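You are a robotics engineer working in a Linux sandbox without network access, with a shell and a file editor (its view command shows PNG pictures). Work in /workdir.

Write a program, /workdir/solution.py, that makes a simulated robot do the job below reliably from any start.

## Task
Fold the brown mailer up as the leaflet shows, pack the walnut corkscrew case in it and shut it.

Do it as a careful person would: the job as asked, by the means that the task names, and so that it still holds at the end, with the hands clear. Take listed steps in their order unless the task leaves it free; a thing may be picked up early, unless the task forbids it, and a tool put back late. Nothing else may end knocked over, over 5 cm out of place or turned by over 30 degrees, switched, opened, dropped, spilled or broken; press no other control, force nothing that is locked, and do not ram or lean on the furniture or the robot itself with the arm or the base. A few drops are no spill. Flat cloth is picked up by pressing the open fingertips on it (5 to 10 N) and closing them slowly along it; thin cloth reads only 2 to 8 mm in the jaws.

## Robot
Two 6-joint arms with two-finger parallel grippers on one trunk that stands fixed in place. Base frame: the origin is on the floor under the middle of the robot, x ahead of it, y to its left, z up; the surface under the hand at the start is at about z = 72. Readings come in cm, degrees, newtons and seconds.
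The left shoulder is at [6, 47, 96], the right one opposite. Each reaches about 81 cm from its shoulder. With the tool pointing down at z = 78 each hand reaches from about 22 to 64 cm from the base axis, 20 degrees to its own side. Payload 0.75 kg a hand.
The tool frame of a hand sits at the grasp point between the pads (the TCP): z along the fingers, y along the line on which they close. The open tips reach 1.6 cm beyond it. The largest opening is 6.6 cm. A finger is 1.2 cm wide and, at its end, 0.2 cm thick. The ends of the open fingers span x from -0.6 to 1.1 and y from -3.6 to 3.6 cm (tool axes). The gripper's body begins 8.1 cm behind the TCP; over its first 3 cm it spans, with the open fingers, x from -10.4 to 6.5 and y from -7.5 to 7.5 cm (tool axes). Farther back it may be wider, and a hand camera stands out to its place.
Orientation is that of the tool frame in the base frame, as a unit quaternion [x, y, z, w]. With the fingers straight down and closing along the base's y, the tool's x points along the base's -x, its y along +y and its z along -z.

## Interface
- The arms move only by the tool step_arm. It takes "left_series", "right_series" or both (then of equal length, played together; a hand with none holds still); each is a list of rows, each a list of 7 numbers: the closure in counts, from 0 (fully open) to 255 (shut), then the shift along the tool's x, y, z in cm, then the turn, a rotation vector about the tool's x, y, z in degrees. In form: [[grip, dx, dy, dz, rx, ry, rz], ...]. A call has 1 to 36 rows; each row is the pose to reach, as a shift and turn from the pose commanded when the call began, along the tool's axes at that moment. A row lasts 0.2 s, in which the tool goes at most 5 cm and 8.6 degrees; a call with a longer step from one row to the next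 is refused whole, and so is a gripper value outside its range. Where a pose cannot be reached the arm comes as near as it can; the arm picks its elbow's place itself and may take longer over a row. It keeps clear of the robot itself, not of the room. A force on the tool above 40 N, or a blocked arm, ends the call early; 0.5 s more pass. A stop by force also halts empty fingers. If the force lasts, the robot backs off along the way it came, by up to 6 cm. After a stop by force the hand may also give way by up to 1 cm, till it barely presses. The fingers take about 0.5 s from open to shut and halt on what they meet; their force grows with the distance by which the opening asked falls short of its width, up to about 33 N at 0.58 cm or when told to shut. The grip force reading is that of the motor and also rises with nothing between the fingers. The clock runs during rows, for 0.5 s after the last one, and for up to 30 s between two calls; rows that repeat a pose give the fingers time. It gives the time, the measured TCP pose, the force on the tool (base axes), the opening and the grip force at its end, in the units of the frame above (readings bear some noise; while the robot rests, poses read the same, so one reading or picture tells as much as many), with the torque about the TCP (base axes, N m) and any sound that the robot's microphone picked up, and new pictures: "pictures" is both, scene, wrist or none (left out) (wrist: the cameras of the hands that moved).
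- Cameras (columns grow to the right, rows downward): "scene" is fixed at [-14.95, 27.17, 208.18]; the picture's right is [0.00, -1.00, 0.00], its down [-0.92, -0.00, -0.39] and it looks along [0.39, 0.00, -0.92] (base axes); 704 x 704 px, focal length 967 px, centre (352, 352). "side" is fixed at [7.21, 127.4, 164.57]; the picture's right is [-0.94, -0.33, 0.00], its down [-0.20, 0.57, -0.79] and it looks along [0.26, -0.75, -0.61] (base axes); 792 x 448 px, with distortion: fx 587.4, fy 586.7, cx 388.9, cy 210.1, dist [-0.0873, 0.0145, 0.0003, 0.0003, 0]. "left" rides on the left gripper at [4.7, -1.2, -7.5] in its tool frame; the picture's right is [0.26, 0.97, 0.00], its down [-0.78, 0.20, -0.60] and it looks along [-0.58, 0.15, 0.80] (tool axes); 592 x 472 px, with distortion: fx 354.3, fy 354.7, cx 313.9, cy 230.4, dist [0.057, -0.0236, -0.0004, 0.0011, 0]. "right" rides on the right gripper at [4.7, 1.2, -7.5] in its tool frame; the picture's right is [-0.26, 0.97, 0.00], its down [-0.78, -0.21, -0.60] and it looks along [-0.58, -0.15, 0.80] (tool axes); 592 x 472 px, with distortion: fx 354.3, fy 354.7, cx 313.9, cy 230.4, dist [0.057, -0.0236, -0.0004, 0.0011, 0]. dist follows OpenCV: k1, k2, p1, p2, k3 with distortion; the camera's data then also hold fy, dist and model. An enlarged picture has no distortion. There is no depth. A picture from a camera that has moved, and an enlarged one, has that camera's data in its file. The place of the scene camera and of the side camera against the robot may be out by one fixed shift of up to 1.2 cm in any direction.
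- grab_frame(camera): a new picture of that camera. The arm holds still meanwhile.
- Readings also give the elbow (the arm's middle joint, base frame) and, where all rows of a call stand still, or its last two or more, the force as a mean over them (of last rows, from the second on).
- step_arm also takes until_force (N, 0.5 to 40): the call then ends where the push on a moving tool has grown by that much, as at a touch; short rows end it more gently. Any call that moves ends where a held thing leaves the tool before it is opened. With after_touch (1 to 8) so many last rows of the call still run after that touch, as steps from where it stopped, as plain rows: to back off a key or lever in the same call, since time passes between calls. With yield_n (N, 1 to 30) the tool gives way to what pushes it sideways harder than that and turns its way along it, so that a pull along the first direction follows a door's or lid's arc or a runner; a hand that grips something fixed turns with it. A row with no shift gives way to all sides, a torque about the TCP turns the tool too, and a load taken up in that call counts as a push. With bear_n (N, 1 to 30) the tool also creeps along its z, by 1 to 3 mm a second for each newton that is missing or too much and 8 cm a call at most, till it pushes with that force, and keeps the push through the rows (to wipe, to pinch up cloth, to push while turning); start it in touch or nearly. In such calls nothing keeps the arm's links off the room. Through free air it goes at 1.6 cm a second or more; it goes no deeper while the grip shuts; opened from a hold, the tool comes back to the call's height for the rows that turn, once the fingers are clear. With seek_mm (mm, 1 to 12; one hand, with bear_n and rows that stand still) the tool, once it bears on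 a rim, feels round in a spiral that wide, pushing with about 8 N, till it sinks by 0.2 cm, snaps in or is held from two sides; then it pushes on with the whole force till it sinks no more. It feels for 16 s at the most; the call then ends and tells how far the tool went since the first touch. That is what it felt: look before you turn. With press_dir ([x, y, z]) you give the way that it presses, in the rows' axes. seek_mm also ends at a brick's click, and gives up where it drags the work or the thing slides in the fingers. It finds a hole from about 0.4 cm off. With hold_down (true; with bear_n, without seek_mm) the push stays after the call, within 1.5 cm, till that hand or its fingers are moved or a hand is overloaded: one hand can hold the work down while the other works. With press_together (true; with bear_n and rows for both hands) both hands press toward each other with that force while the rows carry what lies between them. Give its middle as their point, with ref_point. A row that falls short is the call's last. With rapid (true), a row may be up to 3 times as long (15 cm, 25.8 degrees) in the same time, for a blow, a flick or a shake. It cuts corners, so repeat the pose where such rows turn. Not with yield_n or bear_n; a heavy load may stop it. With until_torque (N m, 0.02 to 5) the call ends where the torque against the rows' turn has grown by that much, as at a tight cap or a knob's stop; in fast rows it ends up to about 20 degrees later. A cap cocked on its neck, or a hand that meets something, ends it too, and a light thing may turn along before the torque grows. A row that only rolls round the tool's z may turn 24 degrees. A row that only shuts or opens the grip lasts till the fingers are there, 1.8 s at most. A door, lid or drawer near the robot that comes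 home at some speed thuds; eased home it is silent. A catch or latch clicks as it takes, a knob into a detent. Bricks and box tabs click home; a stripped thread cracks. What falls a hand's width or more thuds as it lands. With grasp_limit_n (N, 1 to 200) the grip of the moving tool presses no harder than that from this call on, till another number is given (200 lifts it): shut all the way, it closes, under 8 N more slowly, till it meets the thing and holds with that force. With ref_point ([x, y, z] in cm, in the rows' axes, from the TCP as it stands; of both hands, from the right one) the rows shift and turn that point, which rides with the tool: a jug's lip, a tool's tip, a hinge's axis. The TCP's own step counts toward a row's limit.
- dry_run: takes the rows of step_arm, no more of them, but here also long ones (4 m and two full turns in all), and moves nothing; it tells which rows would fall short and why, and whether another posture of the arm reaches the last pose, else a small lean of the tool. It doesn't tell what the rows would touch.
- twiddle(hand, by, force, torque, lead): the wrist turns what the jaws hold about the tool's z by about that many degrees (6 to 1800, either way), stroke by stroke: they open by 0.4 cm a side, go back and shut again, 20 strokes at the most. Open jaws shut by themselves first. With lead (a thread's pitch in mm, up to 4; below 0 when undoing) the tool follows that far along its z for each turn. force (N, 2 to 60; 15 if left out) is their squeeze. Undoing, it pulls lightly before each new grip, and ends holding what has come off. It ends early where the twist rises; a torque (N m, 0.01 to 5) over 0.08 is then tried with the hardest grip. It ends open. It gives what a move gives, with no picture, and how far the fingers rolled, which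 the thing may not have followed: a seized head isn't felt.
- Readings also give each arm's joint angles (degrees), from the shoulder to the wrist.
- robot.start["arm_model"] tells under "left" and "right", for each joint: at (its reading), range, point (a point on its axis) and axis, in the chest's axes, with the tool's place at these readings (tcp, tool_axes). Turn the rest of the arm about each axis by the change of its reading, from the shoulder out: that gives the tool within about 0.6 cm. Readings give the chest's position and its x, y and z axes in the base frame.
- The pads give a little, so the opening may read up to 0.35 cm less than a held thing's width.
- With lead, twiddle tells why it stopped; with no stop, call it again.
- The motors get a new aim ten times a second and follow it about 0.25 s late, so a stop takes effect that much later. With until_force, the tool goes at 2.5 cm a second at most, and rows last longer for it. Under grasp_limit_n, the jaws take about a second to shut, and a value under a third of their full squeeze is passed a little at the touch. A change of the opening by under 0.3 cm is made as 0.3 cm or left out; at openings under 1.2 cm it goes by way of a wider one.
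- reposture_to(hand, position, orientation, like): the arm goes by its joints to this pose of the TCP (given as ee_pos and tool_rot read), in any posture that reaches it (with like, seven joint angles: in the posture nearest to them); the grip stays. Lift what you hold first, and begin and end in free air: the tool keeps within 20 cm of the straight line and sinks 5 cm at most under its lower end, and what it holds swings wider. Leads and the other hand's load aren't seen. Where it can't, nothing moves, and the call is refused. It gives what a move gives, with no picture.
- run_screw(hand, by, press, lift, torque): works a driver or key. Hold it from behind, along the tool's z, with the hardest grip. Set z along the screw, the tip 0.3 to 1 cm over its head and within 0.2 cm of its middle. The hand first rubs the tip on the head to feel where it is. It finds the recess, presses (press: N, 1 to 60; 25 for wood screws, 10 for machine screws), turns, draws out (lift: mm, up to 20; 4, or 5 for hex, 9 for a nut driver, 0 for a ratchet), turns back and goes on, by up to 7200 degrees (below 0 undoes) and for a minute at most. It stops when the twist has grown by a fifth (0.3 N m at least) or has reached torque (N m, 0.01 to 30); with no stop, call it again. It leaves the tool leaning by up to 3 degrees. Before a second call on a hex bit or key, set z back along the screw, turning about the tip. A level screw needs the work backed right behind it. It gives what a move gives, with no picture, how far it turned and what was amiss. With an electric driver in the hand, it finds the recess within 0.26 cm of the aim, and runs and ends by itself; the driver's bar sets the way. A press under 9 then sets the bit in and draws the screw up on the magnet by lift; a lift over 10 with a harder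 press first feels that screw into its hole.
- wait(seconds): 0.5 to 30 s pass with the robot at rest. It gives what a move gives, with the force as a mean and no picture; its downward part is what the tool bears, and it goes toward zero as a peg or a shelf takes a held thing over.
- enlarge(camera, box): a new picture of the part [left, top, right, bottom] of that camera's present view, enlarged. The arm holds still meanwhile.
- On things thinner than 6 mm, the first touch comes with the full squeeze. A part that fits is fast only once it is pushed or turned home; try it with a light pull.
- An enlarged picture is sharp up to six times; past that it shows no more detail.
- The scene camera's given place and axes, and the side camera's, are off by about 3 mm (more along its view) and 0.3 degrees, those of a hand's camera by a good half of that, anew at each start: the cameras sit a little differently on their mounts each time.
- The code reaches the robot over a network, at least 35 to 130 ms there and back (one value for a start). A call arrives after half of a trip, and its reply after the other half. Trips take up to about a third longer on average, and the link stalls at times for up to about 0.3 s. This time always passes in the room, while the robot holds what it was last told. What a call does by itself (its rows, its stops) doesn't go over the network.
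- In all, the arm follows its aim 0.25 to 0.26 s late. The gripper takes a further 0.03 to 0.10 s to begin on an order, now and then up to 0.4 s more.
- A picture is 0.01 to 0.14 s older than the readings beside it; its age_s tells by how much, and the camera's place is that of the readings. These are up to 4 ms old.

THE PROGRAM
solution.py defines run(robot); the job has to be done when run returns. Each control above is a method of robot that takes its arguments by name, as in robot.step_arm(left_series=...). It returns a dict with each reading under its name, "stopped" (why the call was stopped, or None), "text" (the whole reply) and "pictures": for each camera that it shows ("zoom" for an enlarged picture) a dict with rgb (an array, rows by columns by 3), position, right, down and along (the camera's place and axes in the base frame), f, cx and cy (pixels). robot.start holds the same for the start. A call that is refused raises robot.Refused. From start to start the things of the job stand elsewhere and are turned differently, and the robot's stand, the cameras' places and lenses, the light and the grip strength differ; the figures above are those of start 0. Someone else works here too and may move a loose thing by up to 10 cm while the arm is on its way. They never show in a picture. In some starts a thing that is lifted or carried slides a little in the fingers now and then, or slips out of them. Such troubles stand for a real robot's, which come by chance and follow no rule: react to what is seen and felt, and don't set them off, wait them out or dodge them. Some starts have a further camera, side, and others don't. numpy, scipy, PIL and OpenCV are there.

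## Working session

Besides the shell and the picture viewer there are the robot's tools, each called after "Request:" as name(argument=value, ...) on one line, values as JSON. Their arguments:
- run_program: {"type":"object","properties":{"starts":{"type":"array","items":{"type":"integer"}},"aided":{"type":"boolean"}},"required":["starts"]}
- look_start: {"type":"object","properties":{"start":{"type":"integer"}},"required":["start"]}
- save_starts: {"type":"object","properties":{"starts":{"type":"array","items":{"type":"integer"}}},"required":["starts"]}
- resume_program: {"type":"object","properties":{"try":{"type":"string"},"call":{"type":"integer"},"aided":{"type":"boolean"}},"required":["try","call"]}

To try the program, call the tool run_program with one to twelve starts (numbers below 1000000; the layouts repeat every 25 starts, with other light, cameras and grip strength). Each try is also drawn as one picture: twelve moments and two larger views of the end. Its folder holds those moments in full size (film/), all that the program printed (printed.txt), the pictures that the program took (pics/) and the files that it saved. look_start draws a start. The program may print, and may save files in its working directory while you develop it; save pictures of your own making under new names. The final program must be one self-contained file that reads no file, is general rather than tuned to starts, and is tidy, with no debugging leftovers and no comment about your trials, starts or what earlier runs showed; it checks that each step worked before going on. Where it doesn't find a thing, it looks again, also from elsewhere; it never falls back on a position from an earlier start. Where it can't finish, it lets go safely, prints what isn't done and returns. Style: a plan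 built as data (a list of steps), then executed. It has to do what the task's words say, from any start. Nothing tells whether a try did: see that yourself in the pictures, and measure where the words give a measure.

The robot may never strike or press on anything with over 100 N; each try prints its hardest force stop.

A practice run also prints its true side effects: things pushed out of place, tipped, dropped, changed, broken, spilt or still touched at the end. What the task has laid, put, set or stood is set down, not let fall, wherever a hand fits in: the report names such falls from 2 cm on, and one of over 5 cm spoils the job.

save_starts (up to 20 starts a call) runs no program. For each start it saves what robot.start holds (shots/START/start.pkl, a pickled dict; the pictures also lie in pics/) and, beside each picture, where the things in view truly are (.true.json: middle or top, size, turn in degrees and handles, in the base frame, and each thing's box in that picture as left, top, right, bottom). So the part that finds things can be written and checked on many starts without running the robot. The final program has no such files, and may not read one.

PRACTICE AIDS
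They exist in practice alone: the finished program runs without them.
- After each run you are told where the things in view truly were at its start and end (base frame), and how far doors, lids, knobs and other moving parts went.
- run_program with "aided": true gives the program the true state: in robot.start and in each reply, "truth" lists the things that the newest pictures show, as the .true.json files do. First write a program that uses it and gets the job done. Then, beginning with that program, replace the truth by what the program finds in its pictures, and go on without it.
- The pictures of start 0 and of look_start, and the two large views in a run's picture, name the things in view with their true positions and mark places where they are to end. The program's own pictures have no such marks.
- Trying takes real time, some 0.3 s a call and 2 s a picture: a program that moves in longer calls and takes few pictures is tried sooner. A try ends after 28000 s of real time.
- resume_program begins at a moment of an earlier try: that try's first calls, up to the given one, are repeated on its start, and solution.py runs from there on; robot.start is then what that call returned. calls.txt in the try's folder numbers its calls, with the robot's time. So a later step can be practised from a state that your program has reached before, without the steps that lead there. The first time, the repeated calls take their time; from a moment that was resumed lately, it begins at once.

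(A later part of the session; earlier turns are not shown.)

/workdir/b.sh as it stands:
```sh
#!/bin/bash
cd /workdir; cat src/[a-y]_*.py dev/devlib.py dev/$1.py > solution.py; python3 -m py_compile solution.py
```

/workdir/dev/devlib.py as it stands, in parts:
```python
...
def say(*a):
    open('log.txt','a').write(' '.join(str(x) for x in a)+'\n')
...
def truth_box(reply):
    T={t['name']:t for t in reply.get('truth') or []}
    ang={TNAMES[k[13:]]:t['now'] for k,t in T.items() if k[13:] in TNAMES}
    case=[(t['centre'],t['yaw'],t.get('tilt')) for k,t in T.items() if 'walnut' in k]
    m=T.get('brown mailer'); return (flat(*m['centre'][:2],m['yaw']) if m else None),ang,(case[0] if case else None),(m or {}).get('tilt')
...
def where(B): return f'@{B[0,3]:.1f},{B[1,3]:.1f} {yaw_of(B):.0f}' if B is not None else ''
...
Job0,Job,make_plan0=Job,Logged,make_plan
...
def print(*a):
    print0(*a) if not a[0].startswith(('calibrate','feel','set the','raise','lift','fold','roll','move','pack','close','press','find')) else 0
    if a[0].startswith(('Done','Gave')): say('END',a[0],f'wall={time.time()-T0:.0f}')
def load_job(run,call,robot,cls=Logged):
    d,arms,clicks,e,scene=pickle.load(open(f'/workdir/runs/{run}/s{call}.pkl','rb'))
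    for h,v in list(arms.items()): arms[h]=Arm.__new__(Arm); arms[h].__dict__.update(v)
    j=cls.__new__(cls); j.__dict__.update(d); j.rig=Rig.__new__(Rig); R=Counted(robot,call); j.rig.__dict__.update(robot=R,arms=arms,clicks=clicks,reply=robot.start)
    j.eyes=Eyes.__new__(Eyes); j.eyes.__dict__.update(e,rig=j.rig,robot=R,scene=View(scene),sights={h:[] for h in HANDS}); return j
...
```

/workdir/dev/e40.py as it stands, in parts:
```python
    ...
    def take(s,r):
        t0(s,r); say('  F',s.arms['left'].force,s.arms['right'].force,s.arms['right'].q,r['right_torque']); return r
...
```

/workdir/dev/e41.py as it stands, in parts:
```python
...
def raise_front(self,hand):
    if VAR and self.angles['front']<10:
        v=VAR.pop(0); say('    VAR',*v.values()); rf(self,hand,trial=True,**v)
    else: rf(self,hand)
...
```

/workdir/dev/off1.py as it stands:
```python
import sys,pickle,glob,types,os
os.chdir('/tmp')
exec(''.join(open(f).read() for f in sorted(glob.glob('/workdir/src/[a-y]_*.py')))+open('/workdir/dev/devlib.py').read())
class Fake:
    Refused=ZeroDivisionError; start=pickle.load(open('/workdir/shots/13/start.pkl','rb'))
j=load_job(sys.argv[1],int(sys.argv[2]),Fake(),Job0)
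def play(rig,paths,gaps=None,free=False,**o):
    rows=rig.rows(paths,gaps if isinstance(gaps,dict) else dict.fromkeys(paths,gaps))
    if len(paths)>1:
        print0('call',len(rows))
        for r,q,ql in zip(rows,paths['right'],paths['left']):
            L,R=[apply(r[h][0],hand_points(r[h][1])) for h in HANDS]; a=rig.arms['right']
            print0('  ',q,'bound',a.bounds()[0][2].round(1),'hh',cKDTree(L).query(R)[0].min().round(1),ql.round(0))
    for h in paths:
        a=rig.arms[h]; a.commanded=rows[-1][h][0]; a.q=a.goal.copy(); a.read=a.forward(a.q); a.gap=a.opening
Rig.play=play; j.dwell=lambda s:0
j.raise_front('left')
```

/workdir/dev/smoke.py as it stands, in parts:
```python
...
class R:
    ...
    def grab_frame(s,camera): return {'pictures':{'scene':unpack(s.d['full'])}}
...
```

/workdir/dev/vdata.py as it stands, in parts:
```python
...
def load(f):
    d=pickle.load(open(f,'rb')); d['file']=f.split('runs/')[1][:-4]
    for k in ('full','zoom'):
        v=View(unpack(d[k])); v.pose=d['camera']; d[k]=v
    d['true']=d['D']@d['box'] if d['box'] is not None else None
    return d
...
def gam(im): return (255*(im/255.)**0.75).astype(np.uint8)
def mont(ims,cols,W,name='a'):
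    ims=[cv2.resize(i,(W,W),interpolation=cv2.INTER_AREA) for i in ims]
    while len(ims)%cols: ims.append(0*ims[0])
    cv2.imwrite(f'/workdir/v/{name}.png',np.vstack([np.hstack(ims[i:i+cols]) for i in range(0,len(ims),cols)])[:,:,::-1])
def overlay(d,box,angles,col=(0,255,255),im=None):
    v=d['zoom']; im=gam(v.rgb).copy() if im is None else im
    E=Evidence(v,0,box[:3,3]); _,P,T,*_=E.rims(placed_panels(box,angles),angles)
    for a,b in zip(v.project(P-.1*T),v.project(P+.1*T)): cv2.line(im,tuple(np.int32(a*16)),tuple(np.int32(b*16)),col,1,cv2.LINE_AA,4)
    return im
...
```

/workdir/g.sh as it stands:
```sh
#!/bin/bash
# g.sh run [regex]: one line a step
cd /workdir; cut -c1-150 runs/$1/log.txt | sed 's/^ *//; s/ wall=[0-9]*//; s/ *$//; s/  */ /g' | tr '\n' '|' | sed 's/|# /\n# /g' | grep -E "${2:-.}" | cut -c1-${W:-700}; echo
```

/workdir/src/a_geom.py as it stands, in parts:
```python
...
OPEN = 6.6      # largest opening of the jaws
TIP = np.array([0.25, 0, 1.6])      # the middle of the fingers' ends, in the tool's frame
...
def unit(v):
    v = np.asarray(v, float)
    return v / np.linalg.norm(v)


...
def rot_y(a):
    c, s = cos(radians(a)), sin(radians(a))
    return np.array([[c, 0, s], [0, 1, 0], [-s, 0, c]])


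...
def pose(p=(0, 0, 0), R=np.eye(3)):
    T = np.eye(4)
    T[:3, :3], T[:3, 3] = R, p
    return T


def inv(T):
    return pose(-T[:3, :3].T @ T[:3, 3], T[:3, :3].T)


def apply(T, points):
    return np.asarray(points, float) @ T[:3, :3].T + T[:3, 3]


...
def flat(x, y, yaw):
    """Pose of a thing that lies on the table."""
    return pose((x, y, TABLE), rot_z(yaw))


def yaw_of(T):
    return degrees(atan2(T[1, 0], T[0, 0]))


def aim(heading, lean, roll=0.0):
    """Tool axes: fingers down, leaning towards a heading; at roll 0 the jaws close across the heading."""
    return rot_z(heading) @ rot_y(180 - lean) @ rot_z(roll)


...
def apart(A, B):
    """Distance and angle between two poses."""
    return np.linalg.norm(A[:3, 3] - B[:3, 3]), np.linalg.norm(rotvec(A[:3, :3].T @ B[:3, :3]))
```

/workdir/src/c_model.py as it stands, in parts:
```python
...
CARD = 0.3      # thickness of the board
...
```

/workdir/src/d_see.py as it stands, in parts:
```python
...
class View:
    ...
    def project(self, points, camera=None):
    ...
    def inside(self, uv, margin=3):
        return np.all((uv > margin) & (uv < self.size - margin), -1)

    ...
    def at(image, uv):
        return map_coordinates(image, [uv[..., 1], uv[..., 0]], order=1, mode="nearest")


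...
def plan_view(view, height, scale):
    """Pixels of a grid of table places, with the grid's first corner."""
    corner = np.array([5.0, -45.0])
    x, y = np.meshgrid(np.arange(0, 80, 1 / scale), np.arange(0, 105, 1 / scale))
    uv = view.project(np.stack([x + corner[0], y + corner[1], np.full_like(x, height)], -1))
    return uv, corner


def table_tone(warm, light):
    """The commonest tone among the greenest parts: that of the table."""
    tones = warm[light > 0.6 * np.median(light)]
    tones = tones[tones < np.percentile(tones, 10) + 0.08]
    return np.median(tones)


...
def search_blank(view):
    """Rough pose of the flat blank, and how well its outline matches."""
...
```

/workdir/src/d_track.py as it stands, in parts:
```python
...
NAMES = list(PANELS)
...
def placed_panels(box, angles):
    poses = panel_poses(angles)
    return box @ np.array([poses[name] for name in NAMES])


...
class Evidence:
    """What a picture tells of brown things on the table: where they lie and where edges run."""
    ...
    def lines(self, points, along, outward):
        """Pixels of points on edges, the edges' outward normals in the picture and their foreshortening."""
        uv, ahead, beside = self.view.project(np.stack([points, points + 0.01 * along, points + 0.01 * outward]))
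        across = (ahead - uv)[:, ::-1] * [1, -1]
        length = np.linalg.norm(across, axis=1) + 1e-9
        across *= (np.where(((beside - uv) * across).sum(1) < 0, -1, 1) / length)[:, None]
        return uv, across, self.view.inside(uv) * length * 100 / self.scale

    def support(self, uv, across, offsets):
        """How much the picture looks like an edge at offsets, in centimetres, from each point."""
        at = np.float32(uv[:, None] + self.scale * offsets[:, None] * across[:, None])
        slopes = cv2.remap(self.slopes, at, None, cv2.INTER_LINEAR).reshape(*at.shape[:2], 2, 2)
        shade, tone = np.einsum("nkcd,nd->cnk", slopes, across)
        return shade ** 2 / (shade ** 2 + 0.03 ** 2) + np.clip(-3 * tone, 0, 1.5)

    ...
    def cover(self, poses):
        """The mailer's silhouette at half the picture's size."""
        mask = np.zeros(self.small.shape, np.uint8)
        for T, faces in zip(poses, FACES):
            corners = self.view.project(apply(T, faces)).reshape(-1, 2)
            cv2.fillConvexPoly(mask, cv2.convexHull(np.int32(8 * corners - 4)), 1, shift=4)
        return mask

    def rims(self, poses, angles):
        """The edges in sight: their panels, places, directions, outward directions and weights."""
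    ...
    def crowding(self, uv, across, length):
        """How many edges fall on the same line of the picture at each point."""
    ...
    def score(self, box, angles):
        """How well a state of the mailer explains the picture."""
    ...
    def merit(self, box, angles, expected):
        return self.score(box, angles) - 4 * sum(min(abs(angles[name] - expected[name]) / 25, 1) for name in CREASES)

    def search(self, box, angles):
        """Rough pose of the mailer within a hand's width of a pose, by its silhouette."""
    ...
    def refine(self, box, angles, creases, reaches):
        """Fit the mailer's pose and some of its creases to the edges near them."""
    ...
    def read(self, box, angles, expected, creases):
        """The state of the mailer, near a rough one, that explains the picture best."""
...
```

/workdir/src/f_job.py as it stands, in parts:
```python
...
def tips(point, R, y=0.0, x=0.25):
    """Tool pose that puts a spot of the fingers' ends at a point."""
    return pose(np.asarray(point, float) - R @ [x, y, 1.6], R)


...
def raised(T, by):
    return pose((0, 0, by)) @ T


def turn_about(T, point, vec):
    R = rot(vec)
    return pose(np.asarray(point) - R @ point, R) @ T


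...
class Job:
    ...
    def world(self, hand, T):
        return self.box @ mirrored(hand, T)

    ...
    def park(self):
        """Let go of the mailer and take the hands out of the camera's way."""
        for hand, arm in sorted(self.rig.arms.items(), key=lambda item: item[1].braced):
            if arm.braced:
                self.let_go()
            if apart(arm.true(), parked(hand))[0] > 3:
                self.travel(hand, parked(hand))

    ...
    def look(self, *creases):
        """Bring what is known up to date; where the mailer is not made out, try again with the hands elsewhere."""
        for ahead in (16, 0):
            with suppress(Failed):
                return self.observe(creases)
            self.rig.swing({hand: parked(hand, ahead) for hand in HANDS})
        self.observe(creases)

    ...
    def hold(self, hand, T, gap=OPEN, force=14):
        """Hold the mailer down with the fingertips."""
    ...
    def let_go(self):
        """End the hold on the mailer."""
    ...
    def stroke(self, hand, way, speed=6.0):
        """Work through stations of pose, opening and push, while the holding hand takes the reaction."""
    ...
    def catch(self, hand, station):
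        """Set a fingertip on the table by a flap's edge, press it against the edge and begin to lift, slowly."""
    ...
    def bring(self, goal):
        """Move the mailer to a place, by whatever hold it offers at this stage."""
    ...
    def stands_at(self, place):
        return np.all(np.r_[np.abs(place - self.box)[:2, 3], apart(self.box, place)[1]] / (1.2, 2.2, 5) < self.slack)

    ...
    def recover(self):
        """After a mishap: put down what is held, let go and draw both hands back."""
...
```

```bash
cd /workdir && sed -i 's/E=Evidence(v,0,box\[:3,3\])/E=Evidence(v,box[:3,3],0)/' dev/vdata.py && cat > /tmp/a.py <<'E'
exec(open('/workdir/dev/vdata.py').read())
d=load('/workdir/runs/077_start48/look568.pkl'); B,A,_=d['after']; b,h,_=d['before']
W=Evidence(d['full'],b[:3,3]); Z=Evidence(d['zoom'],b[:3,3],W.table)
print(W.table,Z.scale,Z.merit(B,A,h),Z.score(B,A)); T={**A,'lid':91,'tuck':88}
s=Z.read(d['true'],T,h,['lid','tuck']); print(Z.merit(*s,h),Z.score(*s),s[1]['lid'],s[1]['tuck'],(inv(s[0])@d['true'])[:2,3], Z.score(d['true'],T))
for g in (h,d['seen']):
    S=W.search(b,g); print('search',S[:2,3],yaw_of(S),'true',d['true'][:2,3],'before',b[:2,3],yaw_of(b))
d2=load('/workdir/runs/077_start49/look002.pkl')
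mont([gam(d['zoom'].rgb),overlay(d,B,A),overlay(d,d['true'],T),gam(d2['full'].rgb)],2,520)
for f in sorted(glob.glob('/workdir/runs/077_start49/look*.pkl'))[:3]:
    d=load(f); print(search_blank(d['full'])[1],end=' ')
v=d2['full']; uv=v.project(apply(d2['after'][0] if d2['after'][0] is not None else d2['box'],np.array([(0,0,0),(0,15,0),(10,0,0),(15,15,0),(-15,15,0),(22,0,0)]))); print(v.at(v.warm,uv),v.at(v.light,uv))
uv,_=plan_view(v,72,2); s=v.inside(uv); print(table_tone(v.at(v.warm,uv)[s],v.at(v.light,uv)[s]))
E
python3 /tmp/a.py
```

```text
-0.06354067 23.096565259762894 281.87747061579023 289.87747061579023
279.8416589416062 281.6016589416062 93.0 82 [-0.06  0.18] 270.1680321949739
search [39.29  0.9 ] -86.51705721858472 true [39.34  1.05] before [39.9   1.35] -86.51705721858472
search [38.75  0.96] -80.51705721858472 true [39.34  1.05] before [39.9   1.35] -86.51705721858472
0.4628291726112366 0.5127658843994141 0.46037179231643677 [ 0.23  0.23  0.22 -0.05 -0.04 -0.06] [165.27 172.31 162.94 148.6  173.95 140.08]
-0.04095388
```

View /workdir/v/a.png

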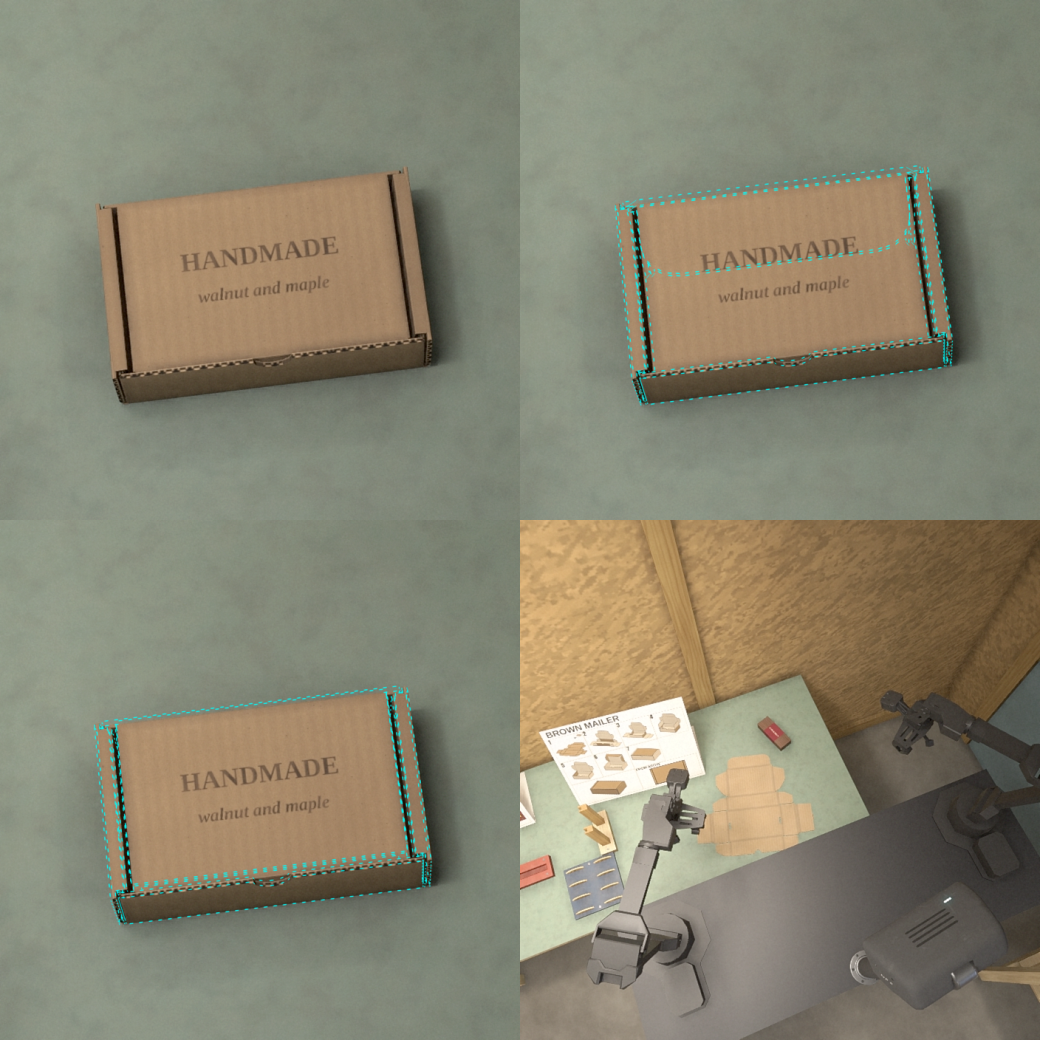

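```bash
cd /workdir && cl() { sed 's/ g[0-9.]* / /g; s/TXT stopped in \(row [0-9]* ([a-z]*\)[^|]*|FAIL[^|]*/STOP \1/g; s/|off [^|]*//g' ; }; W=900 ./g.sh 077_start30 "ear|back wall|END" | tail -12 | cl | cut -c1-430; echo; W=900 ./g.sh 077_start34 "ear" | tail -5 | cl | cut -c1-400;  W=900 ./g.sh 077_start28 "FAIL" | cl | cut -c1-400; W=900 ./g.sh 077_start42 'POSE!' | cl | cut -c1-700
```

```text
# set the mailer square for the back wall t=616 call=332|gripped R(-0.2 0.1 0.1) F14 @37.9,4.1 -90|=> @35.2,4.6 -84
# raise the back wall t=686 call=362|held R(0.1 0.1 -0.1) F17 B=37 @34.6,4.4 -84|upright L(0.1 -0.3 -0.3) F17 H(0.1 0.1 -0.1)F17 B=114 lid=8 @34.6,4.4 -84|over L(0.8 -1.5 1.4) F31 H(0.2 0.1 -0.1)F20 B=142 lbe=-10 lid=21 rbe=-10 @34.6,4.4 -84|=> B=88 lbe=-13 lid=51 rbe=-13 @34.9,4.5 -83 lid!9
# set the mailer square for the ears and side walls t=731 call=378|gripped R(-0.1 0.1 0.0) F13 B=87 rbe=-14 @34.7,4.4 -83|=> lid=48 @38.1,2.7 -89 lid!9
# fold in the left back ear t=756 call=389|gripped R(-0.1 0.1 -0.1) F12 B=86 rbe=-14 @37.8,2.6 -89|over L(-0.1 0.5 0.1) F11 H(-0.1 0.0 -0.1)F12 B=76 lbe=159 rbe=-14 @37.8,2.5 -88|=> B=53 lbe=95 lid=38 @38.2,2.6 -89
# set the mailer square for the back wall t=804 call=404|gripped R(-0.1 0.2 -0.1) F11 B=76 rbe=-14 @38.1,2.5 -88|=> B=67 lid=21 @34.9,4.5 -84 lid!8
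# raise the back wall t=824 call=415|held R(0.3 0.1 -0.1) F21 B=76 rbe=-14 @34.5,4.4 -84|upright L(-0.2 0.1 -0.2) F17 H(0.2 0.1 -0.1)F20 B=93 lid=35 rbe=-14 @34.4,4.4 -84 t1|STOP row 14 (left|=> B=92 lid=54 @35.4,4.4 -86
# set the mailer square for the ears and side walls t=861 call=431|gripped R(-1.4 1.2 2.9) F39 B=93 lid=86 rbe=-14 ro=3 tuck=-4 @36.2,5.9 -86 t7|STOP row 2 (right|=> @35.8,4.9 -87
# set the mailer square for the ears and side walls t=885 call=443|gripped R(1.3 -0.7 -2.2) F6 B=93 lfe=-8 lid=48 rbe=-14 rfe=-1 @43.5,5.9 -84 t88|=> LOOK FAILED the mailer is not in sight as it should be|=> LOOK FAILED the mailer is not in sight as it should be|=> LOOK FAILED the mailer is not in sight as it should be|FAIL <run_path>.Failed: the mailer is not in sight as it should be|END Gave up: the mailer is not in sight as


# fold in the left front ear t=616 call=292|gripped R(-0.0 -0.1 0.1) F12 B=76 rbe=-14 @38.7,2.3 -87|STOP row 8 (left|=> lfe=-31 @40.6,0.6 -91
# set the mailer square for the ears and side walls t=651 call=308|gripped R(-0.1 0.1 0.0) F13 B=76 rbe=-14 @41.3,0.6 -91|=> @38.5,2.1 -89
# fold in the left front ear t=672 call=319|gripped R(-0.1 -0.0 -0.2) F12 B=76 rbe=-14 @39.1,2.2 -89|STOP row 5 (left|=> lfe=-38 @39.9,1.2 -89
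# set the mailer square for the ears and side walls t=706 call=335|gripped R(0.0 0.2 -0.2) F16 B=77 rbe=-14 @40.7,1.3 -89|=> @38.4,2.2 -89|FAIL <run_path>.Failed: could not fold in the left front ear|END Gave up: could not fold in the left front ear. Not done: folding the mailer up, packing the case and shutting the mailer.|

# fold in the left front ear t=420 call=211|gripped R(-0.3 -0.1 0.1) F12 B=74 rbe=-14 @37.5,2.9 -87|STOP row 4 (left|=> lfe=-16 @38.4,1.6 -87
# fold in the left front ear t=452 call=226|gripped R(0.2 -0.5 -0.9) F11 B=74 rbe=-14 @37.6,2.5 -86|STOP row 4 (left|=> @38.6,1.1 -86

# raise the left outer wall t=784 call=378|gripped R(0.1 0.2 0.0) F16 B=89 F=89 rbe=89 @38.3,2.8 -89 t1|tilted R(0.1 0.4 -0.0) F15 B=89 F=89 rbe=89 @38.6,2.5 -90 t7|under L(-0.5 0.7 0.2) F10 H(0.8 0.6 0.6)F11 B=89 F=90 rbe=89 @38.8,2.2 -91 t7|down L(0.3 0.2 0.3) F10 H(0.7 0.6 0.0)F26 B=89 F=90 li=8 lo=17 lt=10 rbe=89 @38.7,2.2 -90|up L(0.4 -0.4 0.0) F10 H(0.6 0.6 0.0)F22 B=89 F=90 li=5 lo=87 lt=6 rbe=89 @38.7,2.2 -90|over L(0.1 -0.1 0.1) F12 H(0.6 0.6 -0.0)F23 F=90 lbe=92 li=8 lo=91 lt=72 rbe=89 @38.7,2.2 -90|=> lo=38 lt=51 @38.9,1.2 -90 lt!41 lo!50 POSE![ 0.75 -0.05 -0.08]
```

```bash
cd /workdir && cat > /tmp/a.py <<'E'
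exec(open('/workdir/dev/vdata.py').read())
ims=[]
for f in ('077_start30/look377','077_start42/look396'):
    d=load(f'/workdir/runs/{f}.pkl'); B,A,_=d['after']; b,h,_=d['before']
    W=Evidence(d['full'],b[:3,3]); Z=Evidence(d['zoom'],b[:3,3],W.table); T={**h,**{n:d['angles'][n] for n in d['shown']}}
    cov=Z.cover(placed_panels(d['true'],T))>0; t=cv2.resize(Z.tone,cov.shape[::-1])[cov]
    print(f,d['creases'],W.table,Z.scale,'got',Z.merit(B,A,h),Z.score(B,A),'tone',np.percentile(t,[5,25,50,75,95]))
    s=Z.refine(d['true'],T,list(d['creases']),(.25,.15)); print('   true',Z.merit(*s,h),Z.score(*s),{n:round(s[1][n]) for n in d['creases']},(inv(s[0])@d['true'])[:2,3])
    br=cv2.cvtColor(np.uint8(127+127*cv2.resize(Z.small,None,fx=2,fy=2)),cv2.COLOR_GRAY2RGB)
    ims+=[overlay(d,B,A),overlay(d,*s),br]
mont(ims,3,440)
E
ls runs/077_start42/look39* runs/077_start30/look37*; python3 /tmp/a.py
```

```text
runs/077_start30/look377.pkl
runs/077_start42/look396.pkl
077_start30/look377 ('back', 'lid') -0.0517091 16.279210709520925 got 538.6999259807619 542.7007285930616 tone [0.26 0.28 0.29 0.29 0.38]
   true 539.1456426008142 539.9425515971244 {'back': 88, 'lid': 9} [-0.04  0.05]
077_start42/look396 ('left outer', 'left top') -0.115755826 18.059986795685315 got 441.48193974710443 445.7231694229085 tone [0.23 0.28 0.29 0.33 0.42]
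   true 429.8488472875294 433.51658546692715 {'left outer': 50, 'left top': 41} [0.08 0.15]
```

View /workdir/v/a.png

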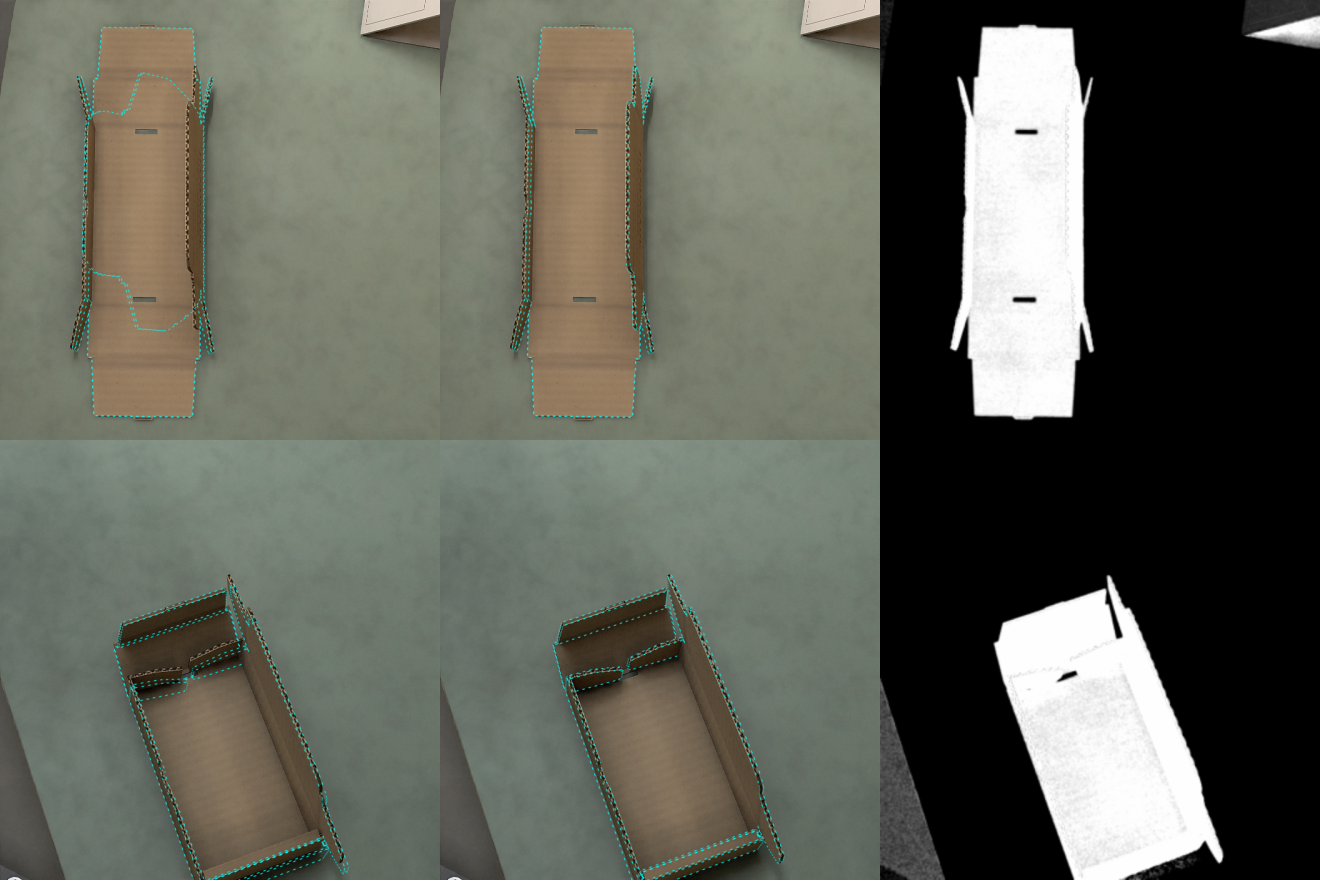

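```bash
cd /workdir && cat > /tmp/a.py <<'E'
exec(open('/workdir/dev/vdata.py').read())
def detail(Z,B,A):
    P=placed_panels(B,A); pan,*L,w=Z.rims(P,A); uv,ac,ln=Z.lines(*L); e=Z.support(uv,ac,np.array([-.09,0,.09])).mean(1); c=w*ln/Z.crowding(uv,ac,ln)
    im=cv2.resize(gam(Z.view.rgb),None,fx=2,fy=2,interpolation=cv2.INTER_CUBIC)
    for p,x in zip(uv,e): cv2.circle(im,tuple(np.int32(2*p+.5)),2,(0,255,0) if x>.6 else (255,255,0) if x>.3 else (255,0,0),-1)
    print({''.join(k[0] for k in NAMES[i].split()) if ' ' in NAMES[i] else NAMES[i]:int(round(c[pan==i]@(e[pan==i]-.3))) for i in set(pan)},'area',round(4*(Z.small*Z.cover(P)).sum()/Z.scale**2))
    return im
if __name__=='__main__':
  ims=[]
  for f in ('077_start30/look377','077_start42/look396'):
    d=load(f'/workdir/runs/{f}.pkl'); B,A,_=d['after']; b,h,_=d['before']
    W=Evidence(d['full'],b[:3,3]); Z=Evidence(d['zoom'],b[:3,3],W.table); T={**h,**{n:d['angles'][n] for n in d['shown']}}
    s=Z.refine(d['true'],T,list(d['creases']),(.25,.15)); ims+=[detail(Z,B,A),detail(Z,*s)]
  print({k:round(v) for k,v in A.items()}); print({k:round(v) for k,v in d['angles'].items()})
  cv2.imwrite('/workdir/v/a.png',np.hstack([i[400:,330:1130] for i in ims[2:]])[:,:,::-1])
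E
cp /tmp/a.py dev/vdetail.py; python3 /tmp/a.py
```

```text
{'front': 2, 'back': 11, 'lid': 9, 'tuck': 26, 'lfe': 8, 'lbe': 9, 'lo': 7, 'lt': 1, 'li': 20, 'lw': -3, 'rfe': 9, 'rbe': 12, 'ro': 11, 'rt': 1, 'ri': 27, 'rw': -3} area 394
{'front': 10, 'back': 1, 'lid': 1, 'tuck': 15, 'lfe': 8, 'lbe': 9, 'lo': 5, 'lt': 1, 'li': 20, 'lw': 9, 'rfe': 10, 'rbe': 11, 'ro': 11, 'rt': 1, 'ri': 27, 'rw': 7} area 394
{'base': 0, 'front': 42, 'back': 0, 'lid': 1, 'tuck': 31, 'lfe': 3, 'lbe': 3, 'lo': 13, 'lt': 3, 'li': 24, 'lw': 10, 'rfe': 0, 'rbe': 0, 'ro': 3, 'rt': 10, 'ri': 2, 'rw': 10} area 291
{'base': 0, 'front': 28, 'back': 1, 'lid': 1, 'tuck': 17, 'lfe': 8, 'lbe': 8, 'lo': 11, 'lt': 1, 'li': 23, 'lw': 12, 'rfe': 0, 'rbe': 0, 'ro': 14, 'rt': 3, 'ri': 2, 'rw': 13} area 292
{'front': 90, 'back': 88, 'lid': 8, 'tuck': 0, 'left front ear': 98, 'left back ear': 89, 'left outer': 38, 'left top': 51, 'left inner': 0, 'left wing': 0, 'right front ear': 90, 'right back ear': 90, 'right outer': 90, 'right top': 78, 'right inner': 96, 'right wing': 0}
{'left front ear': 94, 'front': 85, 'left outer': 50, 'left top': 41, 'left inner': 2, 'left back ear': 88, 'right front ear': 89, 'back': 0, 'right outer': 90, 'right top': 80, 'left wing': 0, 'right back ear': 0, 'lid': 7, 'right inner': 100, 'tuck': 1, 'right wing': 1}
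```

View /workdir/v/a.png

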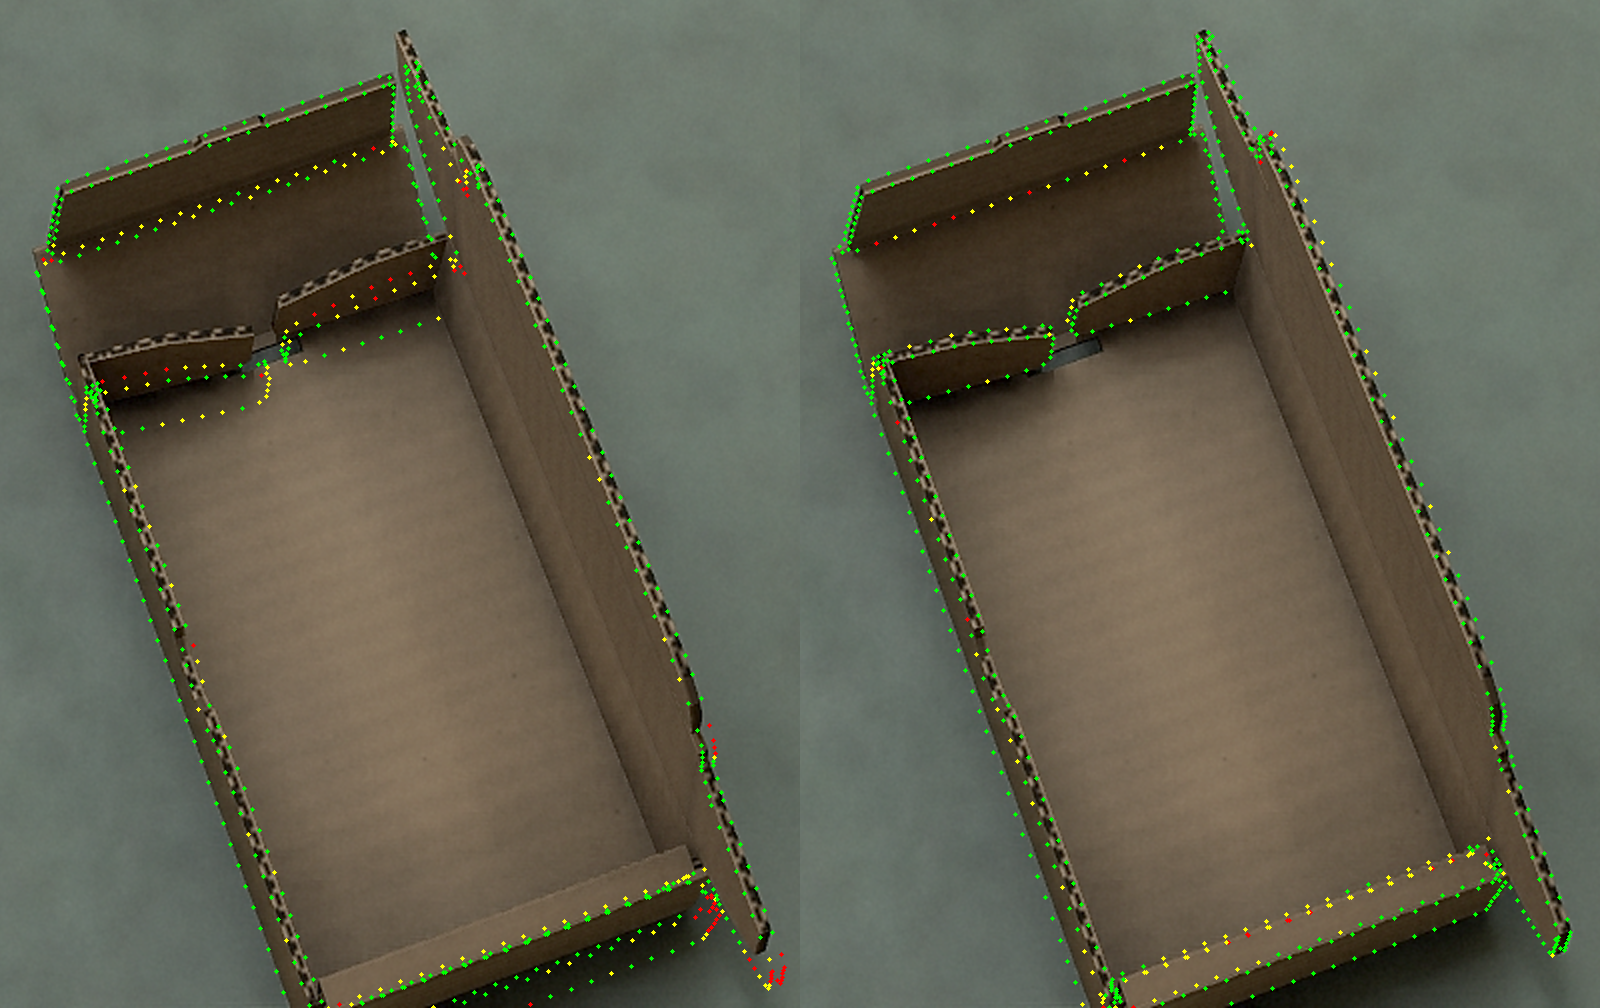

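```bash
cd /workdir && grep -h -m1 "# raise the front" runs/077_start48/log.txt runs/077_start30/log.txt; cat > dev/e42.py <<'E'
def trial(self,name,seq,N=9,side=0.2,X=6,fast=False,rock=0,up=4):
    """seq: (corner, tilt, heading, lean, lift) ; the first is the catch"""
    hand='left'; B=truth_box(self.rig.reply)[0]; self.box=self.D@B
    level=tips((1.2,4.5,CARD),aim(180,37,180),x=-0.3)
    if self.holder and (self.rock!=rock or apart(self.holder[1],self.world('right',level))[0]>1.2+.1*rock): self.let_go()
    if not self.holder: self.note=lambda *a:0; self.hold('right',turn_about(level,(0,7.8,CARD),(-rock,0,0)),force=13); self.rock=rock
    push=N*unit([side,1,0]); c,t,h,l,_=seq[0]; T=tips((X,-9.95,0),rot_y(t)@aim(h,l,90),-3.3,c); self.catch(hand,(T,OPEN,push)); out=[]; way=[]
    for k,(c,t,h,l,z) in enumerate(seq):
        p=apply(T,(c,-3.3,1.6)); R=rot_y(t)@aim(h,l,90); T1=tips(p+(0,0,z),R,-3.3,c)
        way+=[(raised(T,z*s),OPEN,push+(0,0,up)) for s in (.35,.5,.67,.83,1)] if k==0 else [(T1,OPEN,push+(0,0,up))]; T=T1
        if not fast or k==len(seq)-1:
            self.stroke(hand,way,2.5); way=[]; e=apply(self.here(hand),TIP)-apply(T,TIP); F=truth_box(self.rig.reply)
            out.append(f"({e[0]:.1f},{e[1]:.1f},{e[2]:.1f}){F[1].get('front',0):.0f}"+(f't{F[3]}' if F[3] else '')); ok=F[1].get('front',0)>2 or bool(F[3] and F[3]>1)
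            if not ok: break
    say(name,'OK ' if ok else 'BAD',*out,where(truth_box(self.rig.reply)[0]))
    here=self.here(hand); self.stroke(hand,[(pose((0,-1,0))@T if ok else raised(here,1),OPEN,(0,0,0)),(pose((0,-1,3))@T,OPEN,(0,0,0))],6)
A,Bc=.85,-.3
V=[('old',dict(seq=[(A,0,81,5.5,1),(A,16,81,5.5,.16),(A,16,97,5.5,0)])),
   ('lean',dict(seq=[(A,0,81,9.5,1),(A,16,81,9.5,.16),(A,16,97,9.5,0)])),
   ('h74',dict(side=0,seq=[(A,0,74,6,1),(A,16,74,10,.16),(A,16,97,10,0)])),
   ('h74N12',dict(side=0,N=12,seq=[(A,0,74,6,1),(A,16,74,10,.16),(A,16,97,10,0)])),
   ('fast',dict(side=0,fast=True,seq=[(A,0,76,8,.8),(A,16,83,9,.16),(A,16,97,9,0)])),
   ('rev',dict(side=0,seq=[(Bc,16,104,5.5,1),(Bc,-2,104,7,.16),(Bc,-2,83,8,0)])),
   ('revrock',dict(side=-.15,N=7,up=2,rock=7,seq=[(Bc,16,104,5.5,1.3),(Bc,-2,104,8,.16),(Bc,-2,83,9,0)]))]
def run(robot):
    s=os.getcwd().split('start')[1]; j=load_job('077_start'+s,CALL[s],robot); j.rig.take(j.rig.robot.grab_frame(camera='scene')); j.box=j.box
    for rep in range(4):
        for name,k in V:
            try: trial(j,name,X=(6,5.4,6.5,5.8)[rep],**k)
            except Failed as e: say(name,'FAIL',str(e)[:60]); Job0.recover(j)
        j.park(); j.look()
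        if not j.stands_at(flat(37.8,max(4.5,j.edge+19),-90)): j.bring(flat(37.8,max(4.5,j.edge+19),-90)); j.park(); j.look()
E
python3 - <<'E'
import re
c={s:int(re.search(r'# raise the front.*call=(\d+)',open(f'/workdir/runs/077_start{s}/log.txt').read()).group(1)) for s in ('48','30','34','38','28','26','42')}
open('/workdir/dev/e42.py','a').write(f'CALL={c}\n'); print(c)
E
./b.sh e42
```

```text
# raise the front wall  t=121 call=90 wall=156
# raise the front wall  t=283 call=187 wall=325
{'48': 90, '30': 187, '34': 100, '38': 90, '28': 80, '26': 80, '42': 128}
```

Request:
resume_program(try="077_start48", call=90, aided=true)

```text
start 48: the program crashed; ended at 121 s after 1 calls; force stops 0; side effects: none; picture: runs/078_start48/film.png
truly, at the start (base frame, cm): brown mailer middle [36.8, 9.0, 72.1], turned -62.0 degrees; walnut corkscrew case middle [59.2, -11.9, 73.4], turned 135.0 degrees; brown mailer inside top [37.2, 9.2, 72.3], turned -62.0 degrees; brown mailer left back ear middle [38.4, 21.9, 72.1], turned to 0.0 degrees (shut 90.0, open 0.0); brown mailer left lid wing middle [45.8, 24.3, 72.1], turned to 0.0 degrees (shut 90.0, open 0.0); brown mailer back wall middle [43.5, 12.5, 72.1], turned to -0.0 degrees (shut 90.0, open 0.0); brown mailer left outer wall middle [31.6, 18.9, 72.1], turned to -0.0 degrees (shut 90.0, open 0.0); brown mailer lid middle [50.1, 15.9, 72.1], turned to -0.0 degrees (shut 90.0, open 0.0); brown mailer left wall top middle [30.3, 21.4, 72.1], turned to -0.0 degrees (shut 90.0, open 0.0); brown mailer left inner wall middle [29.1, 23.7, 72.1], turned to 0.0 degrees (shut 90.0, open 0.0); brown mailer tuck flap middle [56.3, 19.2, 72.1], turned to 0.0 degrees (shut 90.0, open 0.0); brown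 mailer left front ear middle [25.3, 15.0, 72.1], turned to -0.0 degrees (shut 90.0, open 0.0); brown mailer front wall middle [30.2, 5.5, 72.1], turned to 0.0 degrees (shut 90.0, open 0.0); brown mailer right lid wing middle [54.5, 7.7, 72.1], turned to 0.0 degrees (shut 90.0, open 0.0); brown mailer right back ear middle [48.4, 3.0, 72.1], turned to 0.0 degrees (shut 90.0, open 0.0); brown mailer right outer wall middle [42.1, -1.0, 72.1], turned to -0.0 degrees (shut 90.0, open 0.0)
truly, at the end (base frame, cm): brown mailer middle [38.2, 3.0, 72.1], turned -89.0 degrees; walnut corkscrew case middle [61.2, -20.9, 73.4], turned -180.0 degrees; brown mailer inside top [38.6, 3.0, 72.3], turned -89.0 degrees; brown mailer left inner wall middle [37.9, 19.6, 72.2], turned to -0.0 degrees (shut 90.0, open 0.0); brown mailer left wall top middle [38.0, 17.0, 72.2], turned to 0.6 degrees (shut 90.0, open 0.0); grooved oak batten middle [48.0, 54.0, 81.1], turned -90.0 degrees; brown mailer left front ear middle [30.6, 13.6, 72.2], turned to 0.1 degrees (shut 90.0, open 0.0); brown mailer left outer wall middle [38.0, 14.2, 72.2], turned to 0.0 degrees (shut 90.0, open 0.0); oval beech biscuit middle [29.9, 56.6, 73.7], turned -90.0 degrees; brown mailer right inner wall middle [38.5, -13.7, 72.2], turned to -0.0 degrees (shut 90.0, open 0.0); oval beech biscuit middle [34.3, 56.6, 73.7], turned -90.0 degrees; oval beech biscuit middle [38.7, 56.6, 73.7], turned -90.0 degrees; brown mailer right wall top middle [38.4, -11.0, 72.2], turned to 0.6 degrees (shut 90.0, open 0.0); brown mailer left back ear middle [45.4, 13.8, 72.2], turned to 0.1 degrees (shut 90.0, open 0.0); grooved oak batten middle [55.0, 54.0, 81.1], turned -90.0 degrees; brown mailer right front ear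 middle [31.0, -7.8, 72.2], turned to 0.1 degrees (shut 90.0, open 0.0)
truly, parts that move: brown mailer left back ear turns from 90 (shut) to 0 (open) degrees: 0 at the start, 0 to 0.1 on the way, 0.1 at the end; brown mailer left lid wing turns from 90 (shut) to 0 (open) degrees: 0 at the start, 0 to 0.1 on the way, 0.1 at the end; brown mailer back wall turns from 90 (shut) to 0 (open) degrees: -0 at the start, -0 to -0 on the way, 0 at the end; brown mailer left outer wall turns from 90 (shut) to 0 (open) degrees: -0 at the start, -0 to 0.1 on the way, 0 at the end; brown mailer lid turns from 90 (shut) to 0 (open) degrees: -0 at the start, -0 to -0 on the way, 0 at the end; brown mailer left wall top turns from 90 (shut) to 0 (open) degrees: -0 at the start, -0 to 0.6 on the way, 0.6 at the end; brown mailer left inner wall turns from 90 (shut) to 0 (open) degrees: 0 at the start, 0 to 0 on the way, -0 at the end; brown mailer tuck flap turns from 90 (shut) to 0 (open) degrees: 0 at the start, 0 to 0 on the way, -0 at the end
Traceback (most recent call last):
  File "solution.py", line 2008, in run
    s=os.getcwd().split('start')[1]; j=load_job('077_start'+s,CALL[s],robot); j.rig.take(j.rig.robot.grab_frame(camera='scene')); j.box=j.box
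                                                                              ~~~~~~~~~~^^^^^^^^^^^^^^^^^^^^^^^^^^^^^^^^^^^^^^^^
  File "solution.py", line 229, in take
    arm.take(reply)
    ~~~~~~~~^^^^^^^
  File "solution.py", line 132, in take
    self.read = pose(reply[self.hand + "_ee_pos"], Rotation.from_quat(reply[self.hand + "_tool_rot"]).as_matrix())
                     ~~~~~^^^^^^^^^^^^^^^^^^^^^^^
KeyError: 'left_ee_pos'
```

```bash
cd /workdir; grep -v '=>' runs/078_start48/log.txt | cut -c1-130 | sort -s -k1,1
```

```text
grep: runs/078_start48/log.txt: No such file or directory
```

```bash
cd /workdir && sed -i "s/j.rig.take(j.rig.robot.grab_frame(camera='scene')); j.box=j.box/j.rig.robot.grab_frame(camera='scene'); j.dwell(.5)/" dev/e42.py && sed -i "s/^    for rep in range(4):/    for rep in range(4):\n        j.dwell(.5)/" dev/e42.py && ./b.sh e42 && cat > /tmp/off3.py <<'E'
exec(open('/workdir/dev/off1.py').read().replace("j.raise_front('left')","").replace("print0('call',len(rows))","pass").replace("print0('  ',q,","HH.append((cKDTree(L).query(R)[0].min(),ql[4])); (q,"))
HH=[]; exec(open('/workdir/dev/e42.py').read()); j.D=np.eye(4); truth_box=lambda r:(j.box,{'front':9},None,0); say=lambda *a:0
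for n,k in V: HH.clear(); trial(j,n,**k); print0(n,np.min(HH,0))
E
python3 /tmp/off3.py 077_start48 90
```

```text
old [ 2.46 21.55]
lean [ 2.64 17.36]
h74 [ 2.42 16.46]
h74N12 [ 1.94 15.94]
fast [ 2.18 17.13]
rev [ 1.54 21.14]
revrock [ 2.08 21.32]
```

Request:
resume_program(try="077_start48", call=90, aided=true)

```text
start 48: the program ran to its end; ended at 682 s after 265 calls; force stops 2, the hardest at 40 N; side effects: none; picture: runs/079_start48/film.png
truly, at the start (base frame, cm): brown mailer middle [36.8, 9.0, 72.1], turned -62.0 degrees; walnut corkscrew case middle [59.2, -11.9, 73.4], turned 135.0 degrees; brown mailer inside top [37.2, 9.2, 72.3], turned -62.0 degrees; brown mailer left back ear middle [38.4, 21.9, 72.1], turned to 0.0 degrees (shut 90.0, open 0.0); brown mailer left lid wing middle [45.8, 24.3, 72.1], turned to 0.0 degrees (shut 90.0, open 0.0); brown mailer back wall middle [43.5, 12.5, 72.1], turned to -0.0 degrees (shut 90.0, open 0.0); brown mailer left outer wall middle [31.6, 18.9, 72.1], turned to -0.0 degrees (shut 90.0, open 0.0); brown mailer lid middle [50.1, 15.9, 72.1], turned to -0.0 degrees (shut 90.0, open 0.0); brown mailer left wall top middle [30.3, 21.4, 72.1], turned to -0.0 degrees (shut 90.0, open 0.0); brown mailer left inner wall middle [29.1, 23.7, 72.1], turned to 0.0 degrees (shut 90.0, open 0.0); brown mailer tuck flap middle [56.3, 19.2, 72.1], turned to 0.0 degrees (shut 90.0, open 0.0); brown mailer left front ear middle [25.3, 15.0, 72.1], turned to -0.0 degrees (shut 90.0, open 0.0); brown mailer front wall middle [30.2, 5.5, 72.1], turned to 0.0 degrees (shut 90.0, open 0.0); brown mailer right lid wing middle [54.5, 7.7, 72.1], turned to 0.0 degrees (shut 90.0, open 0.0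); brown mailer right back ear middle [48.4, 3.0, 72.1], turned to 0.0 degrees (shut 90.0, open 0.0); brown mailer right outer wall middle [42.1, -1.0, 72.1], turned to -0.0 degrees (shut 90.0, open 0.0)
truly, at the end (base frame, cm): brown mailer middle [38.4, 4.1, 72.2], turned -92.0 degrees; walnut corkscrew case middle [61.2, -20.9, 73.4], turned -180.0 degrees; brown mailer inside top [38.8, 4.1, 72.3], turned -92.0 degrees; brown mailer left inner wall middle [39.0, 20.7, 72.2], turned to -0.0 degrees (shut 90.0, open 0.0); brown mailer left front ear middle [31.4, 15.0, 72.2], turned to 0.1 degrees (shut 90.0, open 0.0); brown mailer left wall top middle [38.9, 18.1, 72.2], turned to 0.5 degrees (shut 90.0, open 0.0); grooved oak batten middle [48.0, 54.0, 81.1], turned -90.0 degrees; brown mailer left outer wall middle [38.8, 15.3, 72.2], turned to -0.0 degrees (shut 90.0, open 0.0); oval beech biscuit middle [29.9, 56.6, 73.7], turned -90.0 degrees; oval beech biscuit middle [34.3, 56.6, 73.7], turned -90.0 degrees; brown mailer right inner wall middle [37.9, -12.5, 72.2], turned to -0.0 degrees (shut 90.0, open 0.0); oval beech biscuit middle [38.7, 56.6, 73.7], turned -90.0 degrees; brown mailer left back ear middle [46.2, 14.5, 72.2], turned to 0.6 degrees (shut 90.0, open 0.0); brown mailer right wall top middle [37.9, -9.9, 72.2], turned to 0.4 degrees (shut 90.0, open 0.0); grooved oak batten middle [55.0, 54.0, 81.1], turned -90.0 degrees; oval beech biscuit middle [43.1, 56.6, 73.7], turned -90.0 degrees
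truly, parts that move: brown mailer left back ear turns from 90 (shut) to 0 (open) degrees: 0 at the start, 0 to 0.6 on the way, 0.6 at the end; brown mailer left lid wing turns from 90 (shut) to 0 (open) degrees: 0 at the start, 0 to 0.3 on the way, 0.3 at the end; brown mailer back wall turns from 90 (shut) to 0 (open) degrees: -0 at the start, -0 to 5.2 on the way, 0 at the end; brown mailer left outer wall turns from 90 (shut) to 0 (open) degrees: -0 at the start, -0 to 0.5 on the way, -0 at the end; brown mailer lid turns from 90 (shut) to 0 (open) degrees: -0 at the start, -0 to 0.1 on the way, 0.1 at the end; brown mailer left wall top turns from 90 (shut) to 0 (open) degrees: -0 at the start, -0 to 0.8 on the way, 0.5 at the end; brown mailer left inner wall turns from 90 (shut) to 0 (open) degrees: 0 at the start, 0 to 0 on the way, -0 at the end; brown mailer tuck flap turns from 90 (shut) to 0 (open) degrees: 0 at the start, 0 to 0 on the way, -0 at the end
```

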